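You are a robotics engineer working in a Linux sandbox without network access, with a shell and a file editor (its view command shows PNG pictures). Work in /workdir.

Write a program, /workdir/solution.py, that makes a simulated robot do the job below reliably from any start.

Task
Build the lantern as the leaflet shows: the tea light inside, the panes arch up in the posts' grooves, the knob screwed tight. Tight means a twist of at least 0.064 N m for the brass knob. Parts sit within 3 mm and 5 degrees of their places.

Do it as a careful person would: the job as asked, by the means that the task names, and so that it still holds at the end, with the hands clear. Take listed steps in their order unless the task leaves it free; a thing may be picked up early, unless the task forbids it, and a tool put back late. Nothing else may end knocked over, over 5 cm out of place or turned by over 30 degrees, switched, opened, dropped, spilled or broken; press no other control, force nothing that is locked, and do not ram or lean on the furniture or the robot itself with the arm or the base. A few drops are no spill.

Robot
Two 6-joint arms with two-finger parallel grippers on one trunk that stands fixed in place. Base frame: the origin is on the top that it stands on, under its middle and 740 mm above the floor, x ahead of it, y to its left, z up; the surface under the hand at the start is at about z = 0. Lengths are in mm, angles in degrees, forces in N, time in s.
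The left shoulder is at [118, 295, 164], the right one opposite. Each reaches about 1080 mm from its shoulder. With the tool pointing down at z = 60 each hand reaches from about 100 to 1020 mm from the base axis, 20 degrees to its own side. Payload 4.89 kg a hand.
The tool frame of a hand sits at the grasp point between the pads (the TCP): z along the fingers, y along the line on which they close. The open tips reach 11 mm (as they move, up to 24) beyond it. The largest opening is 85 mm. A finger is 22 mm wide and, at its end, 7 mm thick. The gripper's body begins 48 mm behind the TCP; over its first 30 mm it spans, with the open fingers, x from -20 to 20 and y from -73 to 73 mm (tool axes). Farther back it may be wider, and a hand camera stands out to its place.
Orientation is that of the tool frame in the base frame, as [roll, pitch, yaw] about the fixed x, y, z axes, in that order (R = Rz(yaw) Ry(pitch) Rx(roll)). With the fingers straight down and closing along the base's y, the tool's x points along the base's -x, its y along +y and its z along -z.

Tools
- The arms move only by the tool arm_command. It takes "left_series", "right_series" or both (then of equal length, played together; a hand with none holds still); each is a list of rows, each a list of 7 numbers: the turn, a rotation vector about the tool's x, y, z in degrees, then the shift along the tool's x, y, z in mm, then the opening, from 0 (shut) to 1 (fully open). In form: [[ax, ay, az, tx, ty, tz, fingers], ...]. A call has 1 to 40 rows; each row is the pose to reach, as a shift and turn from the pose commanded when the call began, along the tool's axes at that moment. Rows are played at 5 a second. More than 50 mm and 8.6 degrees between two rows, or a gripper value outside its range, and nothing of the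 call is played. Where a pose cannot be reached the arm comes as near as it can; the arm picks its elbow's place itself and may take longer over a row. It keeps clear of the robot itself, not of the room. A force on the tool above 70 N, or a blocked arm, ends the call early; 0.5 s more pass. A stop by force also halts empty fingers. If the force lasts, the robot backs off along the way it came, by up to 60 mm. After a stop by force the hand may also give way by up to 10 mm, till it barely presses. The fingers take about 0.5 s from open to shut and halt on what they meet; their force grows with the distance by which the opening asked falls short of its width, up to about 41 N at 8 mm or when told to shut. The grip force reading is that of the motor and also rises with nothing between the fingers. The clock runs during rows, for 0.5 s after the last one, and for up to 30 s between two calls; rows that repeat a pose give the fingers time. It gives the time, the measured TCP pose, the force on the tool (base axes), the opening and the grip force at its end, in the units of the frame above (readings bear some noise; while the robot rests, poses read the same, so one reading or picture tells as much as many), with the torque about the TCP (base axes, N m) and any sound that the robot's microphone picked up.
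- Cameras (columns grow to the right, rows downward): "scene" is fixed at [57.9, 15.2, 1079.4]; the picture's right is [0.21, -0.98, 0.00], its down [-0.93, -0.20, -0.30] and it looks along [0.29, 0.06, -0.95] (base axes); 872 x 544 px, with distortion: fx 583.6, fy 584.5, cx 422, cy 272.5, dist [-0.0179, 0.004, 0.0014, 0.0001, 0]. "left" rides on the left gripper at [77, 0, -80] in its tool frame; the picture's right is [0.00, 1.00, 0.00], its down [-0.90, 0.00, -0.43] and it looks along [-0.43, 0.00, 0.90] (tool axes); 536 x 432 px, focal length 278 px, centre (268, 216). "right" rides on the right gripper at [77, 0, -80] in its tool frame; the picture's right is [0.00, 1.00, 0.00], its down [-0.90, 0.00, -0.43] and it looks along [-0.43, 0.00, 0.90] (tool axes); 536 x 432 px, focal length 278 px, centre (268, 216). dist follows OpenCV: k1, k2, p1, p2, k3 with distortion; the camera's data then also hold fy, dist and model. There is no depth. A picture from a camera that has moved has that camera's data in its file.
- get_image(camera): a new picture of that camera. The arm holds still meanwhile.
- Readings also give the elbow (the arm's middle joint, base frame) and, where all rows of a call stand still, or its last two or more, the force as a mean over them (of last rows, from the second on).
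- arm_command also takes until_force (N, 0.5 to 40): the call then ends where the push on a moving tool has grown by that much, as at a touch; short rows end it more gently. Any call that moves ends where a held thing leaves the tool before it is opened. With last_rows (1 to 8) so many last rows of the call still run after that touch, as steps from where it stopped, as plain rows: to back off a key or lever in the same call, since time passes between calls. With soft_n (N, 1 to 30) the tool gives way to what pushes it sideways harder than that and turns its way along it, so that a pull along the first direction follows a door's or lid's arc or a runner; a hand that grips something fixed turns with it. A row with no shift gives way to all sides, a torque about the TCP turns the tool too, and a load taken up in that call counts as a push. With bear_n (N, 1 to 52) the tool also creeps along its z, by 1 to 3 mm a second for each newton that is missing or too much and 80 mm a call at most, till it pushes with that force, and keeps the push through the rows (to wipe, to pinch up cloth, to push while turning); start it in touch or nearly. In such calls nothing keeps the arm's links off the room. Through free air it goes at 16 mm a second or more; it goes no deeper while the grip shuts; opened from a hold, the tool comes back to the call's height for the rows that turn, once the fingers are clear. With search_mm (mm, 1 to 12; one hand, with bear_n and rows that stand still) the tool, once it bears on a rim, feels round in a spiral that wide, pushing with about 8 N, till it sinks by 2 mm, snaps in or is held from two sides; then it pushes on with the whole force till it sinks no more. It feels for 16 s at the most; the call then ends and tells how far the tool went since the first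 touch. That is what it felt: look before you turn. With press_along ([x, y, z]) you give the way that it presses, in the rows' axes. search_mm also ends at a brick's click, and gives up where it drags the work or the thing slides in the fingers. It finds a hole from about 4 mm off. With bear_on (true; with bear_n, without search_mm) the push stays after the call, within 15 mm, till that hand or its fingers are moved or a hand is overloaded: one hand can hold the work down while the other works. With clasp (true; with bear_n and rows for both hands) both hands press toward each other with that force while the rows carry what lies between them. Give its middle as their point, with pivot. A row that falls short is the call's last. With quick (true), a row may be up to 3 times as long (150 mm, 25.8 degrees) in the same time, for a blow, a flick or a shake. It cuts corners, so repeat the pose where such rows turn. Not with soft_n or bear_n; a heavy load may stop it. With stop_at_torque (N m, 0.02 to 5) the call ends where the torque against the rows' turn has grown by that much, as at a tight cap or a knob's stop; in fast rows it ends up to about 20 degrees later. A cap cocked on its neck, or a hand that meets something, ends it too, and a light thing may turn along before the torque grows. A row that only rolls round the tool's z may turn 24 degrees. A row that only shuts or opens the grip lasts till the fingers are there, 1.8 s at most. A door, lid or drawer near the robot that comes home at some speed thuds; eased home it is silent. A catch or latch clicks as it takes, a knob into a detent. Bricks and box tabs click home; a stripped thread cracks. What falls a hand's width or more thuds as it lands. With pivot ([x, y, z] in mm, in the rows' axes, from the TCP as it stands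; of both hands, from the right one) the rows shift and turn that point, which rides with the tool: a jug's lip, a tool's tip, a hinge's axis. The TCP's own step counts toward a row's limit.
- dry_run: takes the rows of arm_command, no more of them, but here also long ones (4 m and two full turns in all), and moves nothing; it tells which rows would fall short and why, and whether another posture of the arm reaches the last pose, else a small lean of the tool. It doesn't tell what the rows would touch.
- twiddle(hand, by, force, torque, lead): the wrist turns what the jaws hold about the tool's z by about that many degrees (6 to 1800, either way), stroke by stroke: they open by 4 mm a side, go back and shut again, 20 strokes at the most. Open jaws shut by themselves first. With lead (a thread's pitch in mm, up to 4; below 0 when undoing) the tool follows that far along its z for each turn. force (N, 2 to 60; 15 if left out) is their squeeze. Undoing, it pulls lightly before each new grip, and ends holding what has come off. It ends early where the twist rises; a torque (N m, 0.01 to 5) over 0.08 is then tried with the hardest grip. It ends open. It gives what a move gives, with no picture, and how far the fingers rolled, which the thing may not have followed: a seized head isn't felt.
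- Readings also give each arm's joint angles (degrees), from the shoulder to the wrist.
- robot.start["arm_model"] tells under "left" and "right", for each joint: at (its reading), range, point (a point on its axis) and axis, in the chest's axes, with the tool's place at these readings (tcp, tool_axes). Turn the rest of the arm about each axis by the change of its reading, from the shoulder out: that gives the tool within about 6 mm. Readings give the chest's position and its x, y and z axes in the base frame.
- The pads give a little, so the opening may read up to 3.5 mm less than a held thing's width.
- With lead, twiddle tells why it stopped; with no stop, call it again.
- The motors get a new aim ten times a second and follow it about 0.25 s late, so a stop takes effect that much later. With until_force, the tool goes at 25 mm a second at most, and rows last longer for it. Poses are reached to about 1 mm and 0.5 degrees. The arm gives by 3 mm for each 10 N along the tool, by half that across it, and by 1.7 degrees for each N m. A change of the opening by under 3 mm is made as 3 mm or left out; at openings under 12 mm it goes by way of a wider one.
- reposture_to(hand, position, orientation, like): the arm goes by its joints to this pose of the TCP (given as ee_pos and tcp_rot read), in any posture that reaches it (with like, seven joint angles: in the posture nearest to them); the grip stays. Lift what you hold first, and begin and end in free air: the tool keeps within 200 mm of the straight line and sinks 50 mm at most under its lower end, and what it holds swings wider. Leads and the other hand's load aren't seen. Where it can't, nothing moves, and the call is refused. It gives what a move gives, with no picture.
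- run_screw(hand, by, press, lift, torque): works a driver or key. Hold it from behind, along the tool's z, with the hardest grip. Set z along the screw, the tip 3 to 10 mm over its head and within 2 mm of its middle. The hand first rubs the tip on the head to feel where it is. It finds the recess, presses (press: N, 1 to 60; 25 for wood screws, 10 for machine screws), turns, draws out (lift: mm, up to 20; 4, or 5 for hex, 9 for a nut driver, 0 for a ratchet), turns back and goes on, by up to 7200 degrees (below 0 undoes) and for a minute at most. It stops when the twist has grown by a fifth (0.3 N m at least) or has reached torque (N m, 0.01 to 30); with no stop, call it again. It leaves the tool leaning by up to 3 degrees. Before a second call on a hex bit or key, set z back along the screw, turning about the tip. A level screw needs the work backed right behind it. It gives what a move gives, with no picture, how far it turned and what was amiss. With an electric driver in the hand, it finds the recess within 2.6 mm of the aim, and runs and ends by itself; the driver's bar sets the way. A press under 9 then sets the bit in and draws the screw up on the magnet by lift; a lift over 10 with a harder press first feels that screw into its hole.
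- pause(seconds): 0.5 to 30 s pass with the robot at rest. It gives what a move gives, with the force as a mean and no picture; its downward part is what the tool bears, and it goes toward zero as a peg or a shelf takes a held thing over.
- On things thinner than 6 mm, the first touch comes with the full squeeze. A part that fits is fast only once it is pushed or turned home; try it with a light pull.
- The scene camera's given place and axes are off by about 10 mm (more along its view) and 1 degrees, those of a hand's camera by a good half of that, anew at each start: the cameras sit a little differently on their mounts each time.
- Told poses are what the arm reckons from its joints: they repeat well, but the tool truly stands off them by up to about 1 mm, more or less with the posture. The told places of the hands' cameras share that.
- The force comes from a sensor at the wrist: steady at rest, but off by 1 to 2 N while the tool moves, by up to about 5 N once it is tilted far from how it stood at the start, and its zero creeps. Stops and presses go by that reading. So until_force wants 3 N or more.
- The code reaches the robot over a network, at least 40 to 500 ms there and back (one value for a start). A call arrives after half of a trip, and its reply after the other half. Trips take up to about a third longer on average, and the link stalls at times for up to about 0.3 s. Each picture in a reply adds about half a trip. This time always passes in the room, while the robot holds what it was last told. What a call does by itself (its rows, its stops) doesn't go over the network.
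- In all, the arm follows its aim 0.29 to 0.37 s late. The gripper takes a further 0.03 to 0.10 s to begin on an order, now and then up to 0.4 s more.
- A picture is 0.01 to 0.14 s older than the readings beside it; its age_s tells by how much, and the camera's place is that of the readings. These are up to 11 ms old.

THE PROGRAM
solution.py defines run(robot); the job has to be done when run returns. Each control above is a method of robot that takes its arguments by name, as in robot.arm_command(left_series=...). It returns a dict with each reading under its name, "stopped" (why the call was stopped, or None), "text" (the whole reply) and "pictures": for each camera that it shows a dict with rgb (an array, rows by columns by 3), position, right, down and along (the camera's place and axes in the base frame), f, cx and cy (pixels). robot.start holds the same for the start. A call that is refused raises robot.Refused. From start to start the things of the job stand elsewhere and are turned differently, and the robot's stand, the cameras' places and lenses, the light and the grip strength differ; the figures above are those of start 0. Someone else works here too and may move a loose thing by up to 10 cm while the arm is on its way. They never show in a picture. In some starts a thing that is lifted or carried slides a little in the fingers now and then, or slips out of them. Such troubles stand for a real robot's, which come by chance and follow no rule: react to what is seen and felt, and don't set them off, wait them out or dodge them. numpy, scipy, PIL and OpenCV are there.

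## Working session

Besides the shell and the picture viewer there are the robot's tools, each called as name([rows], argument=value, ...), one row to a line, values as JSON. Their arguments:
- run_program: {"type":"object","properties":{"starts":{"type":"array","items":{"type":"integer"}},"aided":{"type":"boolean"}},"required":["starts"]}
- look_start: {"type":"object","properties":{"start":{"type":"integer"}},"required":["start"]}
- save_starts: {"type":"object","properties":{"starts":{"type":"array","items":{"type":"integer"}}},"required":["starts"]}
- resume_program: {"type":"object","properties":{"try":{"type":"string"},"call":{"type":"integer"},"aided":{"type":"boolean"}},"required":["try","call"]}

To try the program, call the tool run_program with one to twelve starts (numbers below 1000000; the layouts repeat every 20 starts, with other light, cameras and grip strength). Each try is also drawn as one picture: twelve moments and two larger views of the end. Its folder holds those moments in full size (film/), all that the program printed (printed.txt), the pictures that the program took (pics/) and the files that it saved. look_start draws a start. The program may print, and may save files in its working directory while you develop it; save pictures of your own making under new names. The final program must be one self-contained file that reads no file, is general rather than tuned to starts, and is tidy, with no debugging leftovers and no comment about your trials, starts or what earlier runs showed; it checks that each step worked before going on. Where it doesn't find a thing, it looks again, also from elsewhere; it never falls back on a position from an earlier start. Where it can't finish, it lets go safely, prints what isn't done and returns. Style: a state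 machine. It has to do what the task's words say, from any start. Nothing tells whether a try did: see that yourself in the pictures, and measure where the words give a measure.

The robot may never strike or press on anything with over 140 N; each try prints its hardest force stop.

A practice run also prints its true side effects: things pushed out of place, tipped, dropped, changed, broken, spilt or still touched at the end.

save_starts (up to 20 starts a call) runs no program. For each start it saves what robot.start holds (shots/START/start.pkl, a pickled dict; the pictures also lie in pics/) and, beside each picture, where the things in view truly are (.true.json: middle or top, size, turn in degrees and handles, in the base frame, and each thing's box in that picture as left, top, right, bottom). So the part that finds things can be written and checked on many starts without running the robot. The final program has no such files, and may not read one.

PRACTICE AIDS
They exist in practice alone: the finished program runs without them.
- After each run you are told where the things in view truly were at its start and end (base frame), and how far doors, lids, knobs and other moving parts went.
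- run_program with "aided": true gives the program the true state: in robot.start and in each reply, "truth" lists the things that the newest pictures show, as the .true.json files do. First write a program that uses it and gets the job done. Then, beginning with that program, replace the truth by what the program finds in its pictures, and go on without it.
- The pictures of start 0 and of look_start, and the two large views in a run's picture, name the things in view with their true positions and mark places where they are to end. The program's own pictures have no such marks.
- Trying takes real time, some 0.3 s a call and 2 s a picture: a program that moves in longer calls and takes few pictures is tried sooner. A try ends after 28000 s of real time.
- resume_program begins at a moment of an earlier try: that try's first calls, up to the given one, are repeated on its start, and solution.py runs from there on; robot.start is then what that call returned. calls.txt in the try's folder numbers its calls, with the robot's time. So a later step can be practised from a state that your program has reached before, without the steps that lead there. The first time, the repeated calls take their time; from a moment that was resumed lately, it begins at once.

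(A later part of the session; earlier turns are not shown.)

run_program(starts=[0,1,5,6,8,11,14,15,16,17,18,19], aided=true)

```text
start 0: the program ran to its end; ended at 890 s after 549 calls; force stops 0; side effects: none; picture: runs/015_start0/film.png
truly, at the start (base frame, mm): brass candle holder middle [219.0, 208.0, 15.0], turned 39.0 degrees; battery tea light middle [300.0, 185.0, 36.0], turned -15.0 degrees; grooved post middle [375.0, 305.0, 69.0], turned -90.0 degrees; grooved post middle [445.0, 305.0, 69.0], turned 0.0 degrees; grooved post middle [375.0, 235.0, 69.0], turned 0.0 degrees; grooved post middle [445.0, 235.0, 69.0], turned 180.0 degrees; stamped acetate pane middle [448.0, -110.0, 61.0], turned -90.0 degrees; stamped acetate pane middle [378.0, -110.0, 61.0], turned -90.0 degrees; stamped acetate pane middle [448.0, -220.0, 61.0], turned -90.0 degrees; stamped acetate pane middle [378.0, -220.0, 61.0], turned -90.0 degrees; square lantern frame middle [295.0, -90.0, 16.0], turned -90.0 degrees; lantern roof middle [239.0, 48.0, 38.0], turned -22.0 degrees; brass knob middle [217.0, 331.0, 13.0], turned 105.0 degrees; lantern leaflet middle [637.0, -14.0, 133.0], turned -92.0 degrees; lantern foot middle [385.0, 55.0, 19.0], turned -90.0 degrees; lantern board middle [375.0, 55.0, 14.0], turned -90.0 degrees
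truly, at the end (base frame, mm): brass candle holder middle [385.0, 55.0, 32.0], turned -174.0 degrees; battery tea light middle [385.0, 55.0, 52.0], turned -45.0 degrees; grooved post middle [425.0, 15.0, 74.0], turned -90.0 degrees; grooved post middle [345.0, 95.0, 74.0], turned 90.0 degrees; grooved post middle [345.0, 15.0, 74.0], turned -180.0 degrees; stamped acetate pane middle [345.0, 55.0, 81.0], turned -90.0 degrees; stamped acetate pane middle [385.0, 15.0, 81.0], turned -180.0 degrees; square lantern frame middle [385.0, 55.0, 132.0], turned -90.0 degrees; lantern roof middle [385.0, 56.0, 161.0], turned -90.0 degrees; brass knob middle [223.0, -164.0, 12.0], turned 145.0 degrees
1.57] lean 130.4 yaw 86.8 [([531.0, 47.0, 10.0], 138, -68.0)]
[approach] call 497 t=778 knob left
trouble: no way to take hold of the knob
[recover] call 497 t=778 knob left
[find] call 499 t=782 knob left
   cpu 4.5
   at [535.76  43.08  18.04] lean 40.6 yaw 5.5 [([531.0, 47.0, 10.0], 138, -68.0)]
[approach] call 507 t=804 knob left
[grasp] call 509 t=813 knob left
[carry] call 513 t=819 knob left
[put_down] call 513 t=819 knob left
     true-held [ 3.28  0.18 11.03] tilt 178 vs 0.1 w 23.6
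     fit check_hold pic 145 [ 0.88 -0.06  0.07  0.01 -0.07 -0.  ] sup 0.58/83 sd [0.17 0.09 0.24 0.1  0.46 0.1 ]
     fit check_hold pic 145 [-0.78  0.08  2.49 -0.01  0.9   0.  ] sup 0.77/88 sd [0.35 0.08 0.49 0.1  0.44 0.1 ]
   at [334.19 175.91  32.06] lean 0.2 yaw -0.0 [([334.0, 176.0, 22.0], 180, -67.0)]
[find] call 520 t=830 knob left
   cpu 4.1
   at [333.11 176.11  33.2 ] lean 2.9 yaw 0.5 [([334.0, 176.0, 22.0], 180, -67.0)]
[approach] call 526 t=836 knob left
[grasp] call 528 t=841 knob left
[carry] call 532 t=848 knob left
[insert] call 534 t=852 knob left
     true-held [-0.77 -0.04 10.99] tilt 177 vs 0.2 w 23.6
     fit seat_in pic 150 [ 0.12 -0.17 -0.1   0.01  0.    0.05] sup 0.76/140 sd [0.86 0.35 0.63 0.1  0.1  0.16]
     fit seat_in pic 150 [ 0.25  1.04 -0.54 -0.18 -0.15  0.04] sup 0.89/534 sd [0.07 0.05 0.09 0.12 0.11 0.07]
     fit check_hold pic 150 [-0.16  0.04  0.94 -0.01  0.35  0.  ] sup 0.74/141 sd [0.09 0.07 0.1  0.1  0.44 0.1 ]
     fit check_hold pic 150 [-0.2   0.04  0.92 -0.    0.8   0.  ] sup 0.78/141 sd [0.1  0.07 0.11 0.1  0.56 0.1 ]
     true-held [0.08 0.43 9.75] tilt 177 vs 0.2 w 23.6
     fit seat_in pic 152 [ 0.15  0.29 -0.09  0.    0.01 -0.01] sup 0.68/133 sd [0.86 0.33 0.63 0.1  0.1  0.16]
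     fit seat_in pic 152 [ 0.35  0.84 -0.41 -0.08 -0.02  0.03] sup 0.85/486 sd [0.07 0.05 0.09 0.12 0.11 0.07]
     fit check_hold pic 152 [ 0.01  0.02  0.77 -0.01  0.23  0.  ] sup 0.81/141 sd [0.1  0.08 0.1  0.1  0.49 0.1 ]
     fit check_hold pic 152 [-0.11  0.06  0.74 -0.01  1.18  0.  ] sup 0.82/141 sd [0.11 0.08 0.11 0.1  0.61 0.1 ]
insert knob [0 0] above 18.0 [-0.3 -1.1  1.9]
[screw] call 543 t=861 knob left
   STOP twiddle the grip shut on nothing [384.5   55.2  223.31] []
   twiddle ['fingers rolled: 150.0', 'strokes: 2']
trouble: the knob does not get tight
[give_up] call 547 t=886 knob left
[finish] call 547 t=886 knob left
not done: knob






































































calls 549 pictures 153 cpu 117

start 1: the program ran to its end; ended at 1007 s after 525 calls; force stops 0; side effects: none; picture: runs/015_start1/film.png
truly, at the start (base frame, mm): brass candle holder middle [289.0, 258.0, 19.0], turned 63.0 degrees; battery tea light middle [286.0, 22.0, 36.0], turned 119.0 degrees; grooved post middle [375.0, 305.0, 69.0], turned -90.0 degrees; grooved post middle [445.0, 305.0, 69.0], turned 0.0 degrees; grooved post middle [375.0, 235.0, 69.0], turned 0.0 degrees; grooved post middle [445.0, 235.0, 69.0], turned 180.0 degrees; stamped acetate pane middle [448.0, -110.0, 61.0], turned -90.0 degrees; stamped acetate pane middle [378.0, -110.0, 61.0], turned -90.0 degrees; stamped acetate pane middle [448.0, -220.0, 61.0], turned -90.0 degrees; stamped acetate pane middle [378.0, -220.0, 61.0], turned -90.0 degrees; square lantern frame middle [295.0, -90.0, 16.0], turned -90.0 degrees; lantern roof middle [291.0, -231.0, 38.0], turned 14.0 degrees; brass knob middle [220.0, 289.0, 13.0], turned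 1.0 degrees; lantern leaflet middle [635.0, 59.0, 133.0], turned -91.0 degrees; lantern foot middle [385.0, 55.0, 19.0], turned -90.0 degrees; lantern board middle [375.0, 55.0, 14.0], turned -90.0 degrees
truly, at the end (base frame, mm): brass candle holder middle [385.0, 55.0, 32.0], turned -88.0 degrees; battery tea light middle [385.0, 55.0, 52.0], turned -122.0 degrees; grooved post middle [425.0, 15.0, 74.0], turned -90.0 degrees; grooved post middle [345.0, 95.0, 74.0], turned 90.0 degrees; grooved post middle [345.0, 15.0, 74.0], turned 179.0 degrees; stamped acetate pane middle [345.0, 55.0, 81.0], turned 90.0 degrees; stamped acetate pane middle [385.0, 15.0, 81.0], turned -179.0 degrees; square lantern frame middle [385.0, 55.0, 132.0], turned 179.0 degrees; lantern roof middle [385.0, 55.0, 161.0], turned -91.0 degrees; brass knob middle [385.0, 55.0, 193.0], turned -16.0 degrees
, 155.0, 22.0], 0, -14.0)]
[find] call 477 t=760 knob left
   cpu 4.1
   at [335.09 155.29  21.59] lean 0.0 yaw -0.4 [([335.0, 155.0, 22.0], 0, -14.0)]
[approach] call 484 t=773 knob left
   cpu 5.3
[grasp] call 487 t=787 knob left
[carry] call 491 t=794 knob left
[insert] call 493 t=798 knob left
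     true-held [-0.03  0.05  1.9 ] tilt 0 vs 0.2 w 23.8
     fit seat_in pic 137 [-0.2  -0.05 -0.11  0.01 -0.   -0.02] sup 0.72/129 sd [0.17 0.34 0.63 0.1  0.1  0.14]
     fit seat_in pic 137 [ 0.25 -0.15 -0.7  -0.21 -0.17  0.47] sup 0.88/537 sd [0.06 0.05 0.09 0.12 0.11 0.07]
     fit check_hold pic 137 [ 0.23  0.19  1.53  0.   -0.07 -0.  ] sup 0.57/147 sd [0.15 0.11 0.15 0.1  0.62 0.1 ]
     fit check_hold pic 137 [ 0.31  0.09  2.23 -0.01 -2.85 -0.  ] sup 0.72/167 sd [0.15 0.12 0.11 0.1  0.97 0.1 ]
     true-held [ 0.02 -0.27  0.31] tilt 3 vs 0.1 w 23.8
     fit seat_in pic 139 [-0.48 -0.19 -0.07  0.01 -0.   -0.01] sup 0.76/142 sd [0.18 0.32 0.61 0.1  0.1  0.13]
     fit seat_in pic 139 [ 0.32 -0.13 -0.66 -0.19  0.04  0.43] sup 0.85/465 sd [0.07 0.04 0.1  0.13 0.12 0.07]
     fit check_hold pic 139 [ 0.01  0.01  0.62 -0.    0.07 -0.  ] sup 0.66/145 sd [0.17 0.08 0.13 0.1  0.64 0.1 ]
     fit check_hold pic 139 [-1.52  0.06  0.85  0.    7.16 -0.  ] sup 0.74/148 sd [0.13 0.08 0.14 0.1  0.53 0.1 ]
insert knob [0 0] above 5.37 [ 0.1 -0.1  0.4]
[screw] call 502 t=808 knob left
   twiddle ['fingers rolled: 450.0', 'strokes: 4']
   twiddle ['fingers rolled: 450.0', 'strokes: 4']
   twiddle ['fingers rolled: 450.0', 'strokes: 4']
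   twiddle ['fingers rolled: 450.0', 'strokes: 4']
   STOP twiddle the twist at the wrist rose to the torque asked for [384.5   54.5  207.82] []
   twiddle ['fingers rolled: 355.0', 'strokes: 5']
   STOP twiddle the twist at the wrist rose to the torque asked for [384.8   54.4  207.92] []
   twiddle ['fingers rolled: 6.0', 'strokes: 2']
[verify] call 522 t=1003 knob left
     fit seat_in pic 140 [-0.38 -2.01 -0.01  0.   -0.02 -0.11] sup 0.89/126 sd [0.1  0.15 0.7  0.1  0.1  0.12]
     fit seat_in pic 140 [ 1.03  1.67 -0.55  0.18 -0.03 -1.17] sup 0.82/310 sd [0.07 0.06 0.16 0.13 0.13 0.07]
     fit verify pic 140 [-0.18  0.57  1.43 -0.62 -0.09 -0.  ] sup 0.89/117 sd [0.29 0.2  0.56 0.53 0.54 1.5 ]
seated knob [-0.18  0.57  1.43 -0.62 -0.09 -0.  ] 0.89 117
[choose] call 523 t=1003 knob left
[finish] call 523 t=1003 knob left
the lantern is built






































































calls 525 pictures 141 cpu 118

start 5: the program ran to its end; ended at 1023 s after 545 calls; force stops 0; side effects: none; picture: runs/015_start5/film.png
truly, at the start (base frame, mm): brass candle holder middle [501.0, 272.0, 19.0], turned 145.0 degrees; battery tea light middle [194.0, 297.0, 19.0], turned 84.0 degrees; grooved post middle [375.0, 255.0, 69.0], turned -90.0 degrees; grooved post middle [445.0, 255.0, 69.0], turned 0.0 degrees; grooved post middle [375.0, 185.0, 69.0], turned 0.0 degrees; grooved post middle [445.0, 185.0, 69.0], turned 180.0 degrees; stamped acetate pane middle [448.0, -160.0, 61.0], turned -90.0 degrees; stamped acetate pane middle [378.0, -160.0, 61.0], turned -90.0 degrees; stamped acetate pane middle [448.0, -270.0, 61.0], turned -90.0 degrees; stamped acetate pane middle [378.0, -270.0, 61.0], turned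 -90.0 degrees; square lantern frame middle [214.0, 68.0, 14.0], turned 7.0 degrees; lantern roof middle [273.0, -181.0, 38.0], turned -101.0 degrees; brass knob middle [210.0, -70.0, 13.0], turned -115.0 degrees; lantern leaflet middle [637.0, -2.0, 133.0], turned -91.0 degrees; lantern foot middle [385.0, 5.0, 19.0], turned -90.0 degrees; lantern board middle [375.0, 5.0, 14.0], turned -90.0 degrees
truly, at the end (base frame, mm): brass candle holder middle [385.0, 5.0, 32.0], turned -40.0 degrees; battery tea light middle [386.0, 5.0, 52.0], turned -121.0 degrees; grooved post middle [425.0, -36.0, 74.0], turned -91.0 degrees; grooved post middle [345.0, 45.0, 74.0], turned 89.0 degrees; grooved post middle [345.0, -35.0, 74.0], turned 179.0 degrees; grooved post middle [425.0, 45.0, 74.0], turned -1.0 degrees; stamped acetate pane middle [345.0, 5.0, 81.0], turned -90.0 degrees; stamped acetate pane middle [385.0, 45.0, 81.0], turned -180.0 degrees; stamped acetate pane middle [425.0, 4.0, 81.0], turned 90.0 degrees; stamped acetate pane middle [384.0, -35.0, 81.0], turned 179.0 degrees; square lantern frame middle [385.0, 5.0, 132.0], turned -1.0 degrees; lantern roof middle [385.0, 5.0, 161.0], turned 88.0 degrees; brass knob middle [385.0, 5.0, 193.0], turned 123.0 degrees
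e] call 497 t=790 roof right
[find] call 497 t=790 knob right
   cpu 3.9
   at [209.8  -69.12  12.27] lean 0.1 yaw -0.0 [([210.0, -70.0, 13.0], 0, -115.0)]
[approach] call 505 t=802 knob right
[grasp] call 507 t=809 knob right
[carry] call 511 t=815 knob right
[insert] call 513 t=821 knob right
     true-held [-0.18 -0.14 -0.99] tilt 0 vs 0.1 w 23.7
     fit seat_in pic 140 [-0.21 -0.01 -0.13 -0.02  0.   -0.02] sup 0.98/155 sd [0.07 0.29 0.6  0.1  0.1  0.1 ]
     fit seat_in pic 140 [ 0.28  0.06 -0.54 -0.01 -0.25 -0.11] sup 0.83/530 sd [0.05 0.05 0.09 0.11 0.12 0.06]
     fit check_hold pic 140 [ 0.02  0.13 -1.22 -0.    0.03  0.  ] sup 0.79/131 sd [0.09 0.08 0.11 0.1  0.32 0.1 ]
     fit check_hold pic 140 [ 0.04  0.11 -1.25 -0.    0.11  0.  ] sup 0.80/132 sd [0.09 0.08 0.11 0.1  0.36 0.1 ]
     true-held [-0.06  0.01  0.33] tilt 0 vs 0.2 w 23.7
     fit seat_in pic 142 [-0.01 -0.11 -0.15 -0.03  0.01 -0.01] sup 0.99/155 sd [0.07 0.24 0.57 0.1  0.1  0.1 ]
     fit seat_in pic 142 [ 0.29 -0.07 -0.33 -0.08  0.02 -0.05] sup 0.80/461 sd [0.04 0.04 0.08 0.13 0.13 0.06]
     fit check_hold pic 142 [-0.45  0.11 -0.49 -0.    0.09  0.  ] sup 0.64/135 sd [0.11 0.07 0.14 0.1  0.34 0.1 ]
     fit check_hold pic 142 [-0.44  0.1  -0.53  0.    0.15 -0.  ] sup 0.64/133 sd [0.11 0.07 0.14 0.1  0.39 0.1 ]
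insert knob [0 0] above 5.95 [-0.2  1.1  1.6]
[screw] call 522 t=831 knob right
   twiddle ['fingers rolled: 450.0', 'strokes: 4']
   twiddle ['fingers rolled: 450.0', 'strokes: 4']
   twiddle ['fingers rolled: 450.0', 'strokes: 4']
   twiddle ['fingers rolled: 450.0', 'strokes: 4']
   STOP twiddle the twist at the wrist rose to the torque asked for [385.37   5.31 206.64] []
   twiddle ['fingers rolled: 366.0', 'strokes: 5']
   STOP twiddle the twist at the wrist rose to the torque asked for [385.07   5.21 208.04] []
   twiddle ['fingers rolled: 1.0', 'strokes: 2']
[verify] call 542 t=1020 knob right
     fit seat_in pic 143 [-0.33 -0.02 -0.01 -0.    0.02 -0.27] sup 1.00/98 sd [0.06 0.24 0.6  0.1  0.1  0.09]
     fit seat_in pic 143 [ 0.61 -0.01 -0.58 -0.16 -0.18 -1.49] sup 0.85/310 sd [0.06 0.05 0.13 0.12 0.12 0.06]
     fit verify pic 143 [-0.41 -0.64  1.5  -0.3   0.21  0.  ] sup 0.96/117 sd [0.2  0.14 0.41 0.45 0.51 1.5 ]
seated knob [-0.41 -0.64  1.5  -0.3   0.21  0.  ] 0.96 117
[choose] call 543 t=1020 knob right
[finish] call 543 t=1020 knob right
the lantern is built






































































calls 545 pictures 144 cpu 128

start 6: the program ran to its end; ended at 317 s after 191 calls; force stops 0; side effects: lantern post1 is still touched; picture: runs/015_start6/film.png
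truly, at the start (base frame, mm): brass candle holder middle [151.0, 187.0, 19.0], turned -69.0 degrees; battery tea light middle [185.0, -4.0, 36.0], turned -66.0 degrees; grooved post middle [275.0, 155.0, 69.0], turned -90.0 degrees; grooved post middle [345.0, 155.0, 69.0], turned 0.0 degrees; grooved post middle [275.0, 85.0, 69.0], turned 0.0 degrees; grooved post middle [345.0, 85.0, 69.0], turned -180.0 degrees; stamped acetate pane middle [349.0, -260.0, 61.0], turned -90.0 degrees; stamped acetate pane middle [279.0, -260.0, 61.0], turned -90.0 degrees; stamped acetate pane middle [351.0, -370.0, 61.0], turned -90.0 degrees; stamped acetate pane middle [281.0, -370.0, 61.0], turned -90.0 degrees; square lantern frame middle [196.0, -240.0, 16.0], turned -90.0 degrees; lantern roof middle [193.0, -372.0, 38.0], turned -90.0 degrees; brass knob middle [165.0, -151.0, 22.0], turned -45.0 degrees; lantern leaflet middle [532.0, -82.0, 133.0], turned -90.0 degrees; lantern foot middle [286.0, -95.0, 19.0], turned -90.0 degrees; lantern board middle [276.0, -95.0, 14.0], turned -90.0 degrees
truly, at the end (base frame, mm): brass candle holder middle [286.0, -95.0, 32.0], turned -44.0 degrees; battery tea light middle [285.0, -95.0, 52.0], turned 113.0 degrees; grooved post middle [275.0, 155.0, 69.0], turned -90.0 degrees; grooved post middle [287.0, 286.0, 407.0], turned -156.0 degrees; grooved post middle [275.0, 85.0, 69.0], turned 0.0 degrees; grooved post middle [326.0, -55.0, 74.0], turned 1.0 degrees; stamped acetate pane middle [348.0, -260.0, 61.0], turned -90.0 degrees; stamped acetate pane middle [279.0, -260.0, 61.0], turned -90.0 degrees; stamped acetate pane middle [351.0, -370.0, 61.0], turned -90.0 degrees; stamped acetate pane middle [281.0,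 -370.0, 61.0], turned -90.0 degrees; square lantern frame middle [196.0, -240.0, 16.0], turned -90.0 degrees; lantern roof middle [193.0, -372.0, 38.0], turned -90.0 degrees; brass knob middle [165.0, -151.0, 22.0], turned -45.0 degrees
     fit in_rack pic 44 [-1.26 -1.58 -0.05 -0.24 -0.31 -0.24] sup 0.16/268 sd [0.6  0.37 0.39 0.24 0.29 0.8 ]
   at [323.15 109.01  66.01] lean 52.8 yaw 121.7 [([330.0, 123.0, 81.0], 0, -42.0)]
[find] call 155 t=245 post left
[search] call 158 t=247 post left
   cpu 3.4
   at [385.04  73.56  24.19] lean 81.0 yaw 147.0 [([387.0, 76.0, 24.0], 100, -180.0)]
[find] call 164 t=255 post left
   at [386.22  75.3   24.78] lean 100.2 yaw -43.2 [([387.0, 76.0, 24.0], 100, -180.0)]
[approach] call 172 t=269 post left
[grasp] call 174 t=276 post left
[carry] call 178 t=282 post left
[put_down] call 178 t=282 post left
trouble: no place to put the post down
[recover] call 178 t=282 post left
[carry] call 179 t=286 post left
[put_down] call 179 t=286 post left
trouble: no place to put the post down
[recover] call 179 t=286 post left
[carry] call 180 t=288 post left
[put_down] call 180 t=288 post left
trouble: no place to put the post down
[recover] call 180 t=288 post left
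[carry] call 181 t=291 post left
[put_down] call 181 t=291 post left
trouble: no place to put the post down
[recover] call 181 t=291 post left
[carry] call 182 t=294 post left
[put_down] call 182 t=294 post left
trouble: no place to put the post down
[recover] call 182 t=294 post left
[carry] call 183 t=296 post left
[put_down] call 183 t=296 post left
trouble: no place to put the post down
[recover] call 183 t=296 post left
[carry] call 184 t=299 post left
[put_down] call 184 t=299 post left
trouble: no place to put the post down
[recover] call 184 t=299 post left
[carry] call 185 t=302 post left
[put_down] call 185 t=302 post left
trouble: no place to put the post down
[recover] call 185 t=302 post left
[carry] call 186 t=304 post left
[put_down] call 186 t=304 post left
trouble: no place to put the post down
[recover] call 186 t=304 post left
[carry] call 187 t=307 post left
[put_down] call 187 t=307 post left
trouble: no place to put the post down
[recover] call 187 t=307 post left
[carry] call 188 t=310 post left
[put_down] call 188 t=310 post left
trouble: no place to put the post down
[recover] call 188 t=310 post left
[carry] call 189 t=312 post left
[put_down] call 189 t=312 post left
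trouble: no place to put the post down
[give_up] call 189 t=312 post left
[put_down] call 189 t=312 post left
[finish] call 189 t=312 post left
not done: post, post, post, pane, pane, pane, pane, frame, roof, knob






































































calls 191 pictures 51 cpu 54

start 8: the program ran to its end; ended at 961 s after 472 calls; force stops 0; side effects: none; picture: runs/015_start8/film.png
truly, at the start (base frame, mm): brass candle holder middle [206.0, 310.0, 10.0], turned -157.0 degrees; battery tea light middle [259.0, 227.0, 36.0], turned -159.0 degrees; grooved post middle [375.0, 305.0, 69.0], turned -90.0 degrees; grooved post middle [445.0, 305.0, 69.0], turned 0.0 degrees; grooved post middle [375.0, 235.0, 69.0], turned 0.0 degrees; grooved post middle [445.0, 235.0, 69.0], turned 180.0 degrees; stamped acetate pane middle [448.0, -110.0, 61.0], turned -90.0 degrees; stamped acetate pane middle [378.0, -110.0, 61.0], turned -90.0 degrees; stamped acetate pane middle [448.0, -220.0, 61.0], turned -90.0 degrees; stamped acetate pane middle [378.0, -220.0, 61.0], turned -90.0 degrees; square lantern frame middle [237.0, -87.0, 16.0], turned 126.0 degrees; lantern roof middle [528.0, -222.0, 36.0], turned -2.0 degrees; brass knob middle [286.0, 94.0, 22.0], turned 33.0 degrees; lantern leaflet middle [641.0, 134.0, 133.0], turned -92.0 degrees; lantern foot middle [385.0, 55.0, 19.0], turned -90.0 degrees; lantern board middle [375.0, 55.0, 14.0], turned -90.0 degrees
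truly, at the end (base frame, mm): brass candle holder middle [384.0, 55.0, 32.0], turned -6.0 degrees; battery tea light middle [385.0, 55.0, 52.0], turned -69.0 degrees; grooved post middle [425.0, 15.0, 74.0], turned -90.0 degrees; grooved post middle [345.0, 95.0, 74.0], turned 89.0 degrees; grooved post middle [345.0, 15.0, 74.0], turned 179.0 degrees; stamped acetate pane middle [345.0, 55.0, 81.0], turned 90.0 degrees; stamped acetate pane middle [385.0, 15.0, 81.0], turned -180.0 degrees; square lantern frame middle [385.0, 55.0, 132.0], turned -91.0 degrees; lantern roof middle [385.0, 55.0, 161.0], turned -92.0 degrees; brass knob middle [385.0, 55.0, 193.0], turned 92.0 degrees
an 0.3 yaw 0.1 [([354.0, 176.0, 22.0], 0, 34.0)]
[find] call 426 t=721 knob left
   cpu 3.6
   at [353.43 176.34  21.66] lean 0.0 yaw 0.0 [([354.0, 176.0, 22.0], 0, 34.0)]
[approach] call 432 t=728 knob left
[grasp] call 434 t=733 knob left
[carry] call 438 t=741 knob left
[insert] call 440 t=745 knob left
     true-held [-0.2  -0.39 -1.31] tilt 0 vs 0.2 w 24.1
     fit seat_in pic 127 [-0.48 -0.   -0.08  0.   -0.05  0.  ] sup 0.85/220 sd [0.07 0.29 0.61 0.1  0.1  0.09]
     fit seat_in pic 127 [ 1.12  0.18 -0.68 -0.1   0.26 -0.29] sup 0.87/545 sd [0.05 0.05 0.08 0.1  0.09 0.07]
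     fit check_hold pic 127 [ 0.83  0.09 -1.07 -0.   -0.47 -0.  ] sup 0.89/147 sd [0.09 0.06 0.1  0.1  0.35 0.1 ]
     fit check_hold pic 127 [ 0.89  0.09 -1.11 -0.   -0.8  -0.  ] sup 0.89/164 sd [0.08 0.06 0.08 0.1  0.41 0.1 ]
     true-held [-0.89 -0.09 -0.14] tilt 0 vs 0.5 w 24.1
     fit seat_in pic 129 [-0.32 -0.23 -0.01  0.   -0.05  0.03] sup 0.85/234 sd [0.07 0.25 0.55 0.1  0.1  0.09]
     fit seat_in pic 129 [ 1.19  0.21 -0.56 -0.16  0.16 -0.3 ] sup 0.85/459 sd [0.07 0.04 0.08 0.1  0.1  0.06]
     fit check_hold pic 129 [ 0.48  0.07 -0.61  0.   -0.42  0.  ] sup 0.82/147 sd [0.1  0.06 0.11 0.1  0.38 0.1 ]
     fit check_hold pic 129 [ 0.54  0.06 -0.65 -0.   -0.75 -0.  ] sup 0.82/147 sd [0.11 0.06 0.11 0.1  0.44 0.1 ]
insert knob [0 0] above 5.72 [0.3 0.1 0.4]
[screw] call 449 t=758 knob left
   twiddle ['fingers rolled: 450.0', 'strokes: 4']
   twiddle ['fingers rolled: 450.0', 'strokes: 4']
   twiddle ['fingers rolled: 450.0', 'strokes: 4']
   twiddle ['fingers rolled: 450.0', 'strokes: 4']
   STOP twiddle the twist at the wrist rose to the torque asked for [385.7   55.3  207.31] []
   twiddle ['fingers rolled: 354.0', 'strokes: 5']
   STOP twiddle the twist at the wrist rose to the torque asked for [385.8   55.1  208.21] []
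   twiddle ['fingers rolled: 6.0', 'strokes: 2']
[verify] call 469 t=957 knob left
     fit seat_in pic 130 [-0.51 -0.21  0.04  0.    0.   -0.18] sup 1.00/142 sd [0.09 0.08 0.58 0.1  0.1  0.1 ]
     fit seat_in pic 130 [ 0.25  0.32 -0.54  0.01  0.12 -1.68] sup 0.90/309 sd [0.06 0.06 0.14 0.11 0.11 0.07]
     fit verify pic 130 [ 0.37  0.28 -0.17 -0.09 -0.54  0.  ] sup 0.93/86 sd [0.3  0.28 0.54 0.55 0.64 1.5 ]
seated knob [ 0.37  0.28 -0.17 -0.09 -0.54  0.  ] 0.93 86
[choose] call 470 t=957 knob left
[finish] call 470 t=957 knob left
the lantern is built






































































calls 472 pictures 131 cpu 94

start 11: the program ran to its end; ended at 845 s after 432 calls; force stops 0; side effects: none; picture: runs/015_start11/film.png
truly, at the start (base frame, mm): brass candle holder middle [251.0, 69.0, 19.0], turned 120.0 degrees; battery tea light middle [322.0, 190.0, 36.0], turned -129.0 degrees; grooved post middle [375.0, 205.0, 69.0], turned -90.0 degrees; grooved post middle [445.0, 205.0, 69.0], turned 0.0 degrees; grooved post middle [375.0, 135.0, 69.0], turned 0.0 degrees; grooved post middle [445.0, 135.0, 69.0], turned -180.0 degrees; stamped acetate pane middle [448.0, -210.0, 61.0], turned -90.0 degrees; stamped acetate pane middle [378.0, -210.0, 61.0], turned -90.0 degrees; stamped acetate pane middle [448.0, -320.0, 61.0], turned -90.0 degrees; stamped acetate pane middle [378.0, -320.0, 61.0], turned -90.0 degrees; square lantern frame middle [220.0, -137.0, 14.0], turned 70.0 degrees; lantern roof middle [292.0, -322.0, 38.0], turned -90.0 degrees; brass knob middle [239.0, -30.0, 22.0], turned -174.0 degrees; lantern leaflet middle [633.0, -43.0, 133.0], turned -90.0 degrees; lantern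 foot middle [385.0, -45.0, 19.0], turned -90.0 degrees; lantern board middle [375.0, -45.0, 14.0], turned -90.0 degrees
truly, at the end (base frame, mm): brass candle holder middle [386.0, -45.0, 32.0], turned 180.0 degrees; battery tea light middle [386.0, -45.0, 52.0], turned 171.0 degrees; grooved post middle [425.0, -85.0, 74.0], turned -90.0 degrees; grooved post middle [345.0, -5.0, 74.0], turned 89.0 degrees; grooved post middle [345.0, -85.0, 74.0], turned -180.0 degrees; grooved post middle [425.0, -5.0, 74.0], turned 0.0 degrees; stamped acetate pane middle [345.0, -44.0, 81.0], turned 91.0 degrees; stamped acetate pane middle [385.0, -5.0, 81.0], turned -180.0 degrees; stamped acetate pane middle [425.0, -45.0, 81.0], turned 91.0 degrees; stamped acetate pane middle [385.0, -85.0, 81.0], turned 0.0 degrees; square lantern frame middle [385.0, -45.0, 132.0], turned -91.0 degrees; lantern roof middle [385.0, -45.0, 161.0], turned -2.0 degrees; brass knob middle [385.0, -45.0, 193.0], turned -115.0 degrees

[choose] call 384 t=610 roof right
[find] call 384 t=610 knob right
   cpu 3.6
   at [238.67 -30.54  22.06] lean 0.0 yaw 0.0 [([239.0, -30.0, 22.0], 0, -174.0)]
[approach] call 392 t=623 knob right
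[grasp] call 394 t=629 knob right
[carry] call 398 t=636 knob right
[insert] call 400 t=640 knob right
     true-held [-0.17  0.52  0.79] tilt 0 vs 0.3 w 24.1
     fit seat_in pic 120 [-0.18 -0.21 -0.03 -0.   -0.07  0.05] sup 0.89/206 sd [0.06 0.22 0.55 0.1  0.09 0.08]
     fit seat_in pic 120 [ 0.86  0.38 -0.39  0.03 -0.21 -0.66] sup 0.84/541 sd [0.05 0.04 0.08 0.11 0.12 0.06]
     fit check_hold pic 120 [-0.23  0.18  0.33 -0.   -0.29 -0.  ] sup 0.81/148 sd [0.08 0.06 0.1  0.1  0.33 0.1 ]
     fit check_hold pic 120 [-0.23  0.18  0.35 -0.   -0.48 -0.  ] sup 0.82/149 sd [0.08 0.06 0.1  0.1  0.37 0.1 ]
     true-held [ 0.18  0.31 -0.94] tilt 0 vs 0.4 w 24.1
     fit seat_in pic 122 [-0.35 -0.3  -0.1  -0.   -0.07  0.07] sup 0.92/218 sd [0.06 0.21 0.53 0.1  0.09 0.08]
     fit seat_in pic 122 [ 0.75  0.36 -0.53 -0.17 -0.02 -0.69] sup 0.79/463 sd [0.05 0.05 0.09 0.12 0.11 0.07]
     fit check_hold pic 122 [ 0.01  0.07  0.04  0.   -0.25  0.  ] sup 0.77/148 sd [0.1  0.07 0.12 0.1  0.35 0.1 ]
     fit check_hold pic 122 [ 0.02  0.07  0.06  0.   -0.44  0.  ] sup 0.78/148 sd [0.1  0.07 0.12 0.1  0.4  0.1 ]
insert knob [0 0] above 6.24 [1.1 0.3 2. ]
[screw] call 409 t=652 knob right
   twiddle ['fingers rolled: 450.0', 'strokes: 4']
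   twiddle ['fingers rolled: 450.0', 'strokes: 4']
   twiddle ['fingers rolled: 450.0', 'strokes: 4']
   twiddle ['fingers rolled: 450.0', 'strokes: 4']
   STOP twiddle the twist at the wrist rose to the torque asked for [385.53 -44.52 208.01] []
   twiddle ['fingers rolled: 358.0', 'strokes: 5']
   STOP twiddle the twist at the wrist rose to the torque asked for [385.53 -44.62 208.01] []
   twiddle ['fingers rolled: 7.0', 'strokes: 2']
[verify] call 429 t=842 knob right
     fit seat_in pic 123 [-0.14  0.28  0.09  0.   -0.02  0.  ] sup 1.00/101 sd [0.08 0.23 0.58 0.1  0.1  0.11]
     fit seat_in pic 123 [-0.31 -0.1  -0.43 -0.13 -0.34 -1.84] sup 0.88/304 sd [0.07 0.05 0.14 0.11 0.12 0.06]
     fit verify pic 123 [-0.16 -0.54  0.87 -0.84  0.    0.  ] sup 0.92/116 sd [0.23 0.12 0.44 0.45 0.46 1.5 ]
seated knob [-0.16 -0.54  0.87 -0.84  0.    0.  ] 0.92 116
[choose] call 430 t=842 knob right
[finish] call 430 t=842 knob right
the lantern is built






































































calls 432 pictures 124 cpu 72

start 14: the program ran to its end; ended at 805 s after 436 calls; force stops 0; side effects: none; picture: runs/015_start14/film.png
truly, at the start (base frame, mm): brass candle holder middle [229.0, 190.0, 17.0], turned 22.0 degrees; battery tea light middle [283.0, 111.0, 36.0], turned -119.0 degrees; grooved post middle [375.0, 155.0, 69.0], turned -90.0 degrees; grooved post middle [445.0, 155.0, 69.0], turned 0.0 degrees; grooved post middle [375.0, 85.0, 69.0], turned 0.0 degrees; grooved post middle [445.0, 85.0, 69.0], turned 180.0 degrees; stamped acetate pane middle [448.0, -260.0, 61.0], turned -90.0 degrees; stamped acetate pane middle [378.0, -260.0, 61.0], turned -90.0 degrees; stamped acetate pane middle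 [448.0, -370.0, 61.0], turned -90.0 degrees; stamped acetate pane middle [378.0, -370.0, 61.0], turned -90.0 degrees; square lantern frame middle [214.0, -95.0, 14.0], turned -133.0 degrees; lantern roof middle [292.0, -372.0, 38.0], turned -90.0 degrees; brass knob middle [220.0, 51.0, 13.0], turned -68.0 degrees; lantern leaflet middle [632.0, -136.0, 133.0], turned -91.0 degrees; lantern foot middle [385.0, -95.0, 19.0], turned -90.0 degrees; lantern board middle [375.0, -95.0, 14.0], turned -90.0 degrees
truly, at the end (base frame, mm): brass candle holder middle [385.0, -95.0, 32.0], turned 171.0 degrees; battery tea light middle [386.0, -96.0, 52.0], turned 115.0 degrees; grooved post middle [425.0, -135.0, 74.0], turned -90.0 degrees; grooved post middle [345.0, -55.0, 74.0], turned 90.0 degrees; grooved post middle [346.0, -135.0, 74.0], turned 180.0 degrees; grooved post middle [425.0, -55.0, 74.0], turned 0.0 degrees; stamped acetate pane middle [345.0, -95.0, 81.0], turned -89.0 degrees; stamped acetate pane middle [385.0, -55.0, 81.0], turned 0.0 degrees; stamped acetate pane middle [386.0, -135.0, 81.0], turned 0.0 degrees; square lantern frame middle [385.0, -95.0, 132.0], turned -91.0 degrees; lantern roof middle [385.0, -95.0, 161.0], turned 89.0 degrees; brass knob middle [385.0, -95.0, 193.0], turned -129.0 degrees
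.8 559
[choose] call 388 t=578 roof right
[find] call 388 t=578 knob right
   cpu 3.8
   at [220.25  50.99  13.11] lean 0.0 yaw -0.3 [([220.0, 51.0, 13.0], 0, -68.0)]
[approach] call 396 t=590 knob left
[grasp] call 398 t=594 knob left
[carry] call 402 t=601 knob left
[insert] call 404 t=605 knob left
     true-held [-2.01  0.43  1.03] tilt 0 vs 0.3 w 23.6
     fit seat_in pic 120 [-0.14  0.17 -0.34  0.   -0.   -0.07] sup 0.94/295 sd [0.22 0.06 0.55 0.09 0.1  0.09]
     fit seat_in pic 120 [ 1.06  0.4  -0.61  0.22  0.28 -0.35] sup 0.89/502 sd [0.04 0.06 0.09 0.14 0.12 0.06]
     fit check_hold pic 120 [-1.87  0.18  0.92 -0.   -0.05 -0.  ] sup 0.90/154 sd [0.08 0.08 0.09 0.1  0.44 0.1 ]
     fit check_hold pic 120 [-1.9   0.18  0.94 -0.01 -0.03  0.  ] sup 0.91/154 sd [0.09 0.08 0.09 0.1  0.53 0.1 ]
     true-held [-0.29 -0.41 -0.29] tilt 0 vs 0.2 w 23.6
     fit seat_in pic 122 [ 0.01  0.25 -0.51 -0.03 -0.   -0.14] sup 0.94/314 sd [0.22 0.06 0.53 0.09 0.1  0.08]
     fit seat_in pic 122 [ 0.97  0.4  -0.34  0.06  0.33 -0.32] sup 0.78/468 sd [0.04 0.06 0.09 0.14 0.13 0.06]
     fit check_hold pic 122 [-1.74  0.06  1.13 -0.   -0.28 -0.  ] sup 0.86/157 sd [0.09 0.08 0.1  0.1  0.45 0.1 ]
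     fit check_hold pic 122 [-2.03  0.04  1.01  0.    1.6  -0.  ] sup 0.90/157 sd [0.09 0.07 0.1  0.1  0.53 0.1 ]
insert knob [0 0] above 6.31 [-0.6  0.4  0.7]
[screw] call 413 t=615 knob left
   twiddle ['fingers rolled: 450.0', 'strokes: 4']
   twiddle ['fingers rolled: 450.0', 'strokes: 4']
   twiddle ['fingers rolled: 450.0', 'strokes: 4']
   twiddle ['fingers rolled: 450.0', 'strokes: 4']
   STOP twiddle the twist at the wrist rose to the torque asked for [385.7  -94.9  207.16] []
   twiddle ['fingers rolled: 352.0', 'strokes: 5']
   STOP twiddle the twist at the wrist rose to the torque asked for [385.2  -95.   207.56] []
   twiddle ['fingers rolled: 1.0', 'strokes: 2']
[verify] call 433 t=802 knob left
     fit seat_in pic 123 [-0.28  0.34 -0.09 -0.04  0.   -0.07] sup 0.98/115 sd [0.22 0.08 0.59 0.1  0.1  0.1 ]
     fit seat_in pic 123 [ 0.34 -0.34 -0.36 -0.06  0.12 -0.93] sup 0.89/285 sd [0.05 0.07 0.15 0.12 0.14 0.06]
     fit verify pic 123 [ 0.06  0.41  0.9  -0.06  0.1  -0.  ] sup 0.97/116 sd [0.13 0.22 0.46 0.47 0.46 1.5 ]
seated knob [ 0.06  0.41  0.9  -0.06  0.1  -0.  ] 0.97 116
[choose] call 434 t=802 knob left
[finish] call 434 t=802 knob left
the lantern is built






































































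calls 436 pictures 124 cpu 76

start 15: the program ran to its end; ended at 825 s after 458 calls; force stops 0; side effects: none; picture: runs/015_start15/film.png
truly, at the start (base frame, mm): brass candle holder middle [301.0, 246.0, 19.0], turned -180.0 degrees; battery tea light middle [208.0, 179.0, 27.0], turned -178.0 degrees; grooved post middle [375.0, 305.0, 69.0], turned -90.0 degrees; grooved post middle [445.0, 305.0, 69.0], turned 0.0 degrees; grooved post middle [375.0, 235.0, 69.0], turned 0.0 degrees; grooved post middle [445.0, 235.0, 69.0], turned -180.0 degrees; stamped acetate pane middle [448.0, -110.0, 61.0], turned -90.0 degrees; stamped acetate pane middle [378.0, -110.0, 61.0], turned -90.0 degrees; stamped acetate pane middle [448.0, -220.0, 61.0], turned -90.0 degrees; stamped acetate pane middle [378.0, -220.0, 61.0], turned -90.0 degrees; square lantern frame middle [228.0, 29.0, 15.0], turned 60.0 degrees; lantern roof middle [292.0, -222.0, 38.0], turned -90.0 degrees; brass knob middle [337.0, 303.0, 22.0], turned -63.0 degrees; lantern leaflet middle [642.0, 80.0, 133.0], turned -91.0 degrees; lantern foot middle [385.0, 55.0, 19.0], turned -90.0 degrees; lantern board middle [375.0, 55.0, 14.0], turned -90.0 degrees
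truly, at the end (base frame, mm): brass candle holder middle [385.0, 54.0, 32.0], turned 0.0 degrees; battery tea light middle [386.0, 55.0, 52.0], turned 92.0 degrees; grooved post middle [425.0, 15.0, 74.0], turned -91.0 degrees; grooved post middle [345.0, 95.0, 74.0], turned 90.0 degrees; grooved post middle [345.0, 15.0, 74.0], turned 179.0 degrees; stamped acetate pane middle [345.0, 55.0, 81.0], turned -89.0 degrees; stamped acetate pane middle [385.0, 15.0, 81.0], turned -180.0 degrees; square lantern frame middle [385.0, 55.0, 132.0], turned 90.0 degrees; lantern roof middle [385.0, 55.0, 161.0], turned 89.0 degrees; brass knob middle [385.0, 55.0, 193.0], turned -94.0 degrees
0.82 506
[choose] call 410 t=589 roof right
[find] call 410 t=589 knob right
   cpu 3.7
   at [337.24 303.16  21.69] lean 0.0 yaw -0.6 [([337.0, 303.0, 22.0], 0, -63.0)]
[approach] call 418 t=601 knob left
[grasp] call 420 t=606 knob left
[carry] call 424 t=613 knob left
[insert] call 426 t=617 knob left
     true-held [-1.04  0.29 -0.57] tilt 0 vs 0.2 w 24.0
     fit seat_in pic 122 [-0.39  0.18 -0.1   0.   -0.03 -0.05] sup 0.88/218 sd [0.07 0.32 0.63 0.1  0.1  0.09]
     fit seat_in pic 122 [ 0.94 -0.02 -0.62  0.24  0.17  0.03] sup 0.86/537 sd [0.05 0.04 0.08 0.11 0.1  0.06]
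     fit check_hold pic 122 [-0.48  0.19 -0.49 -0.   -0.61 -0.  ] sup 0.78/146 sd [0.11 0.08 0.11 0.1  0.49 0.1 ]
     fit check_hold pic 122 [-1.1   0.13 -0.42  0.    2.57 -0.  ] sup 0.72/146 sd [0.11 0.09 0.13 0.1  0.53 0.1 ]
     true-held [-1.03 -0.54  0.  ] tilt 0 vs 0.1 w 24.0
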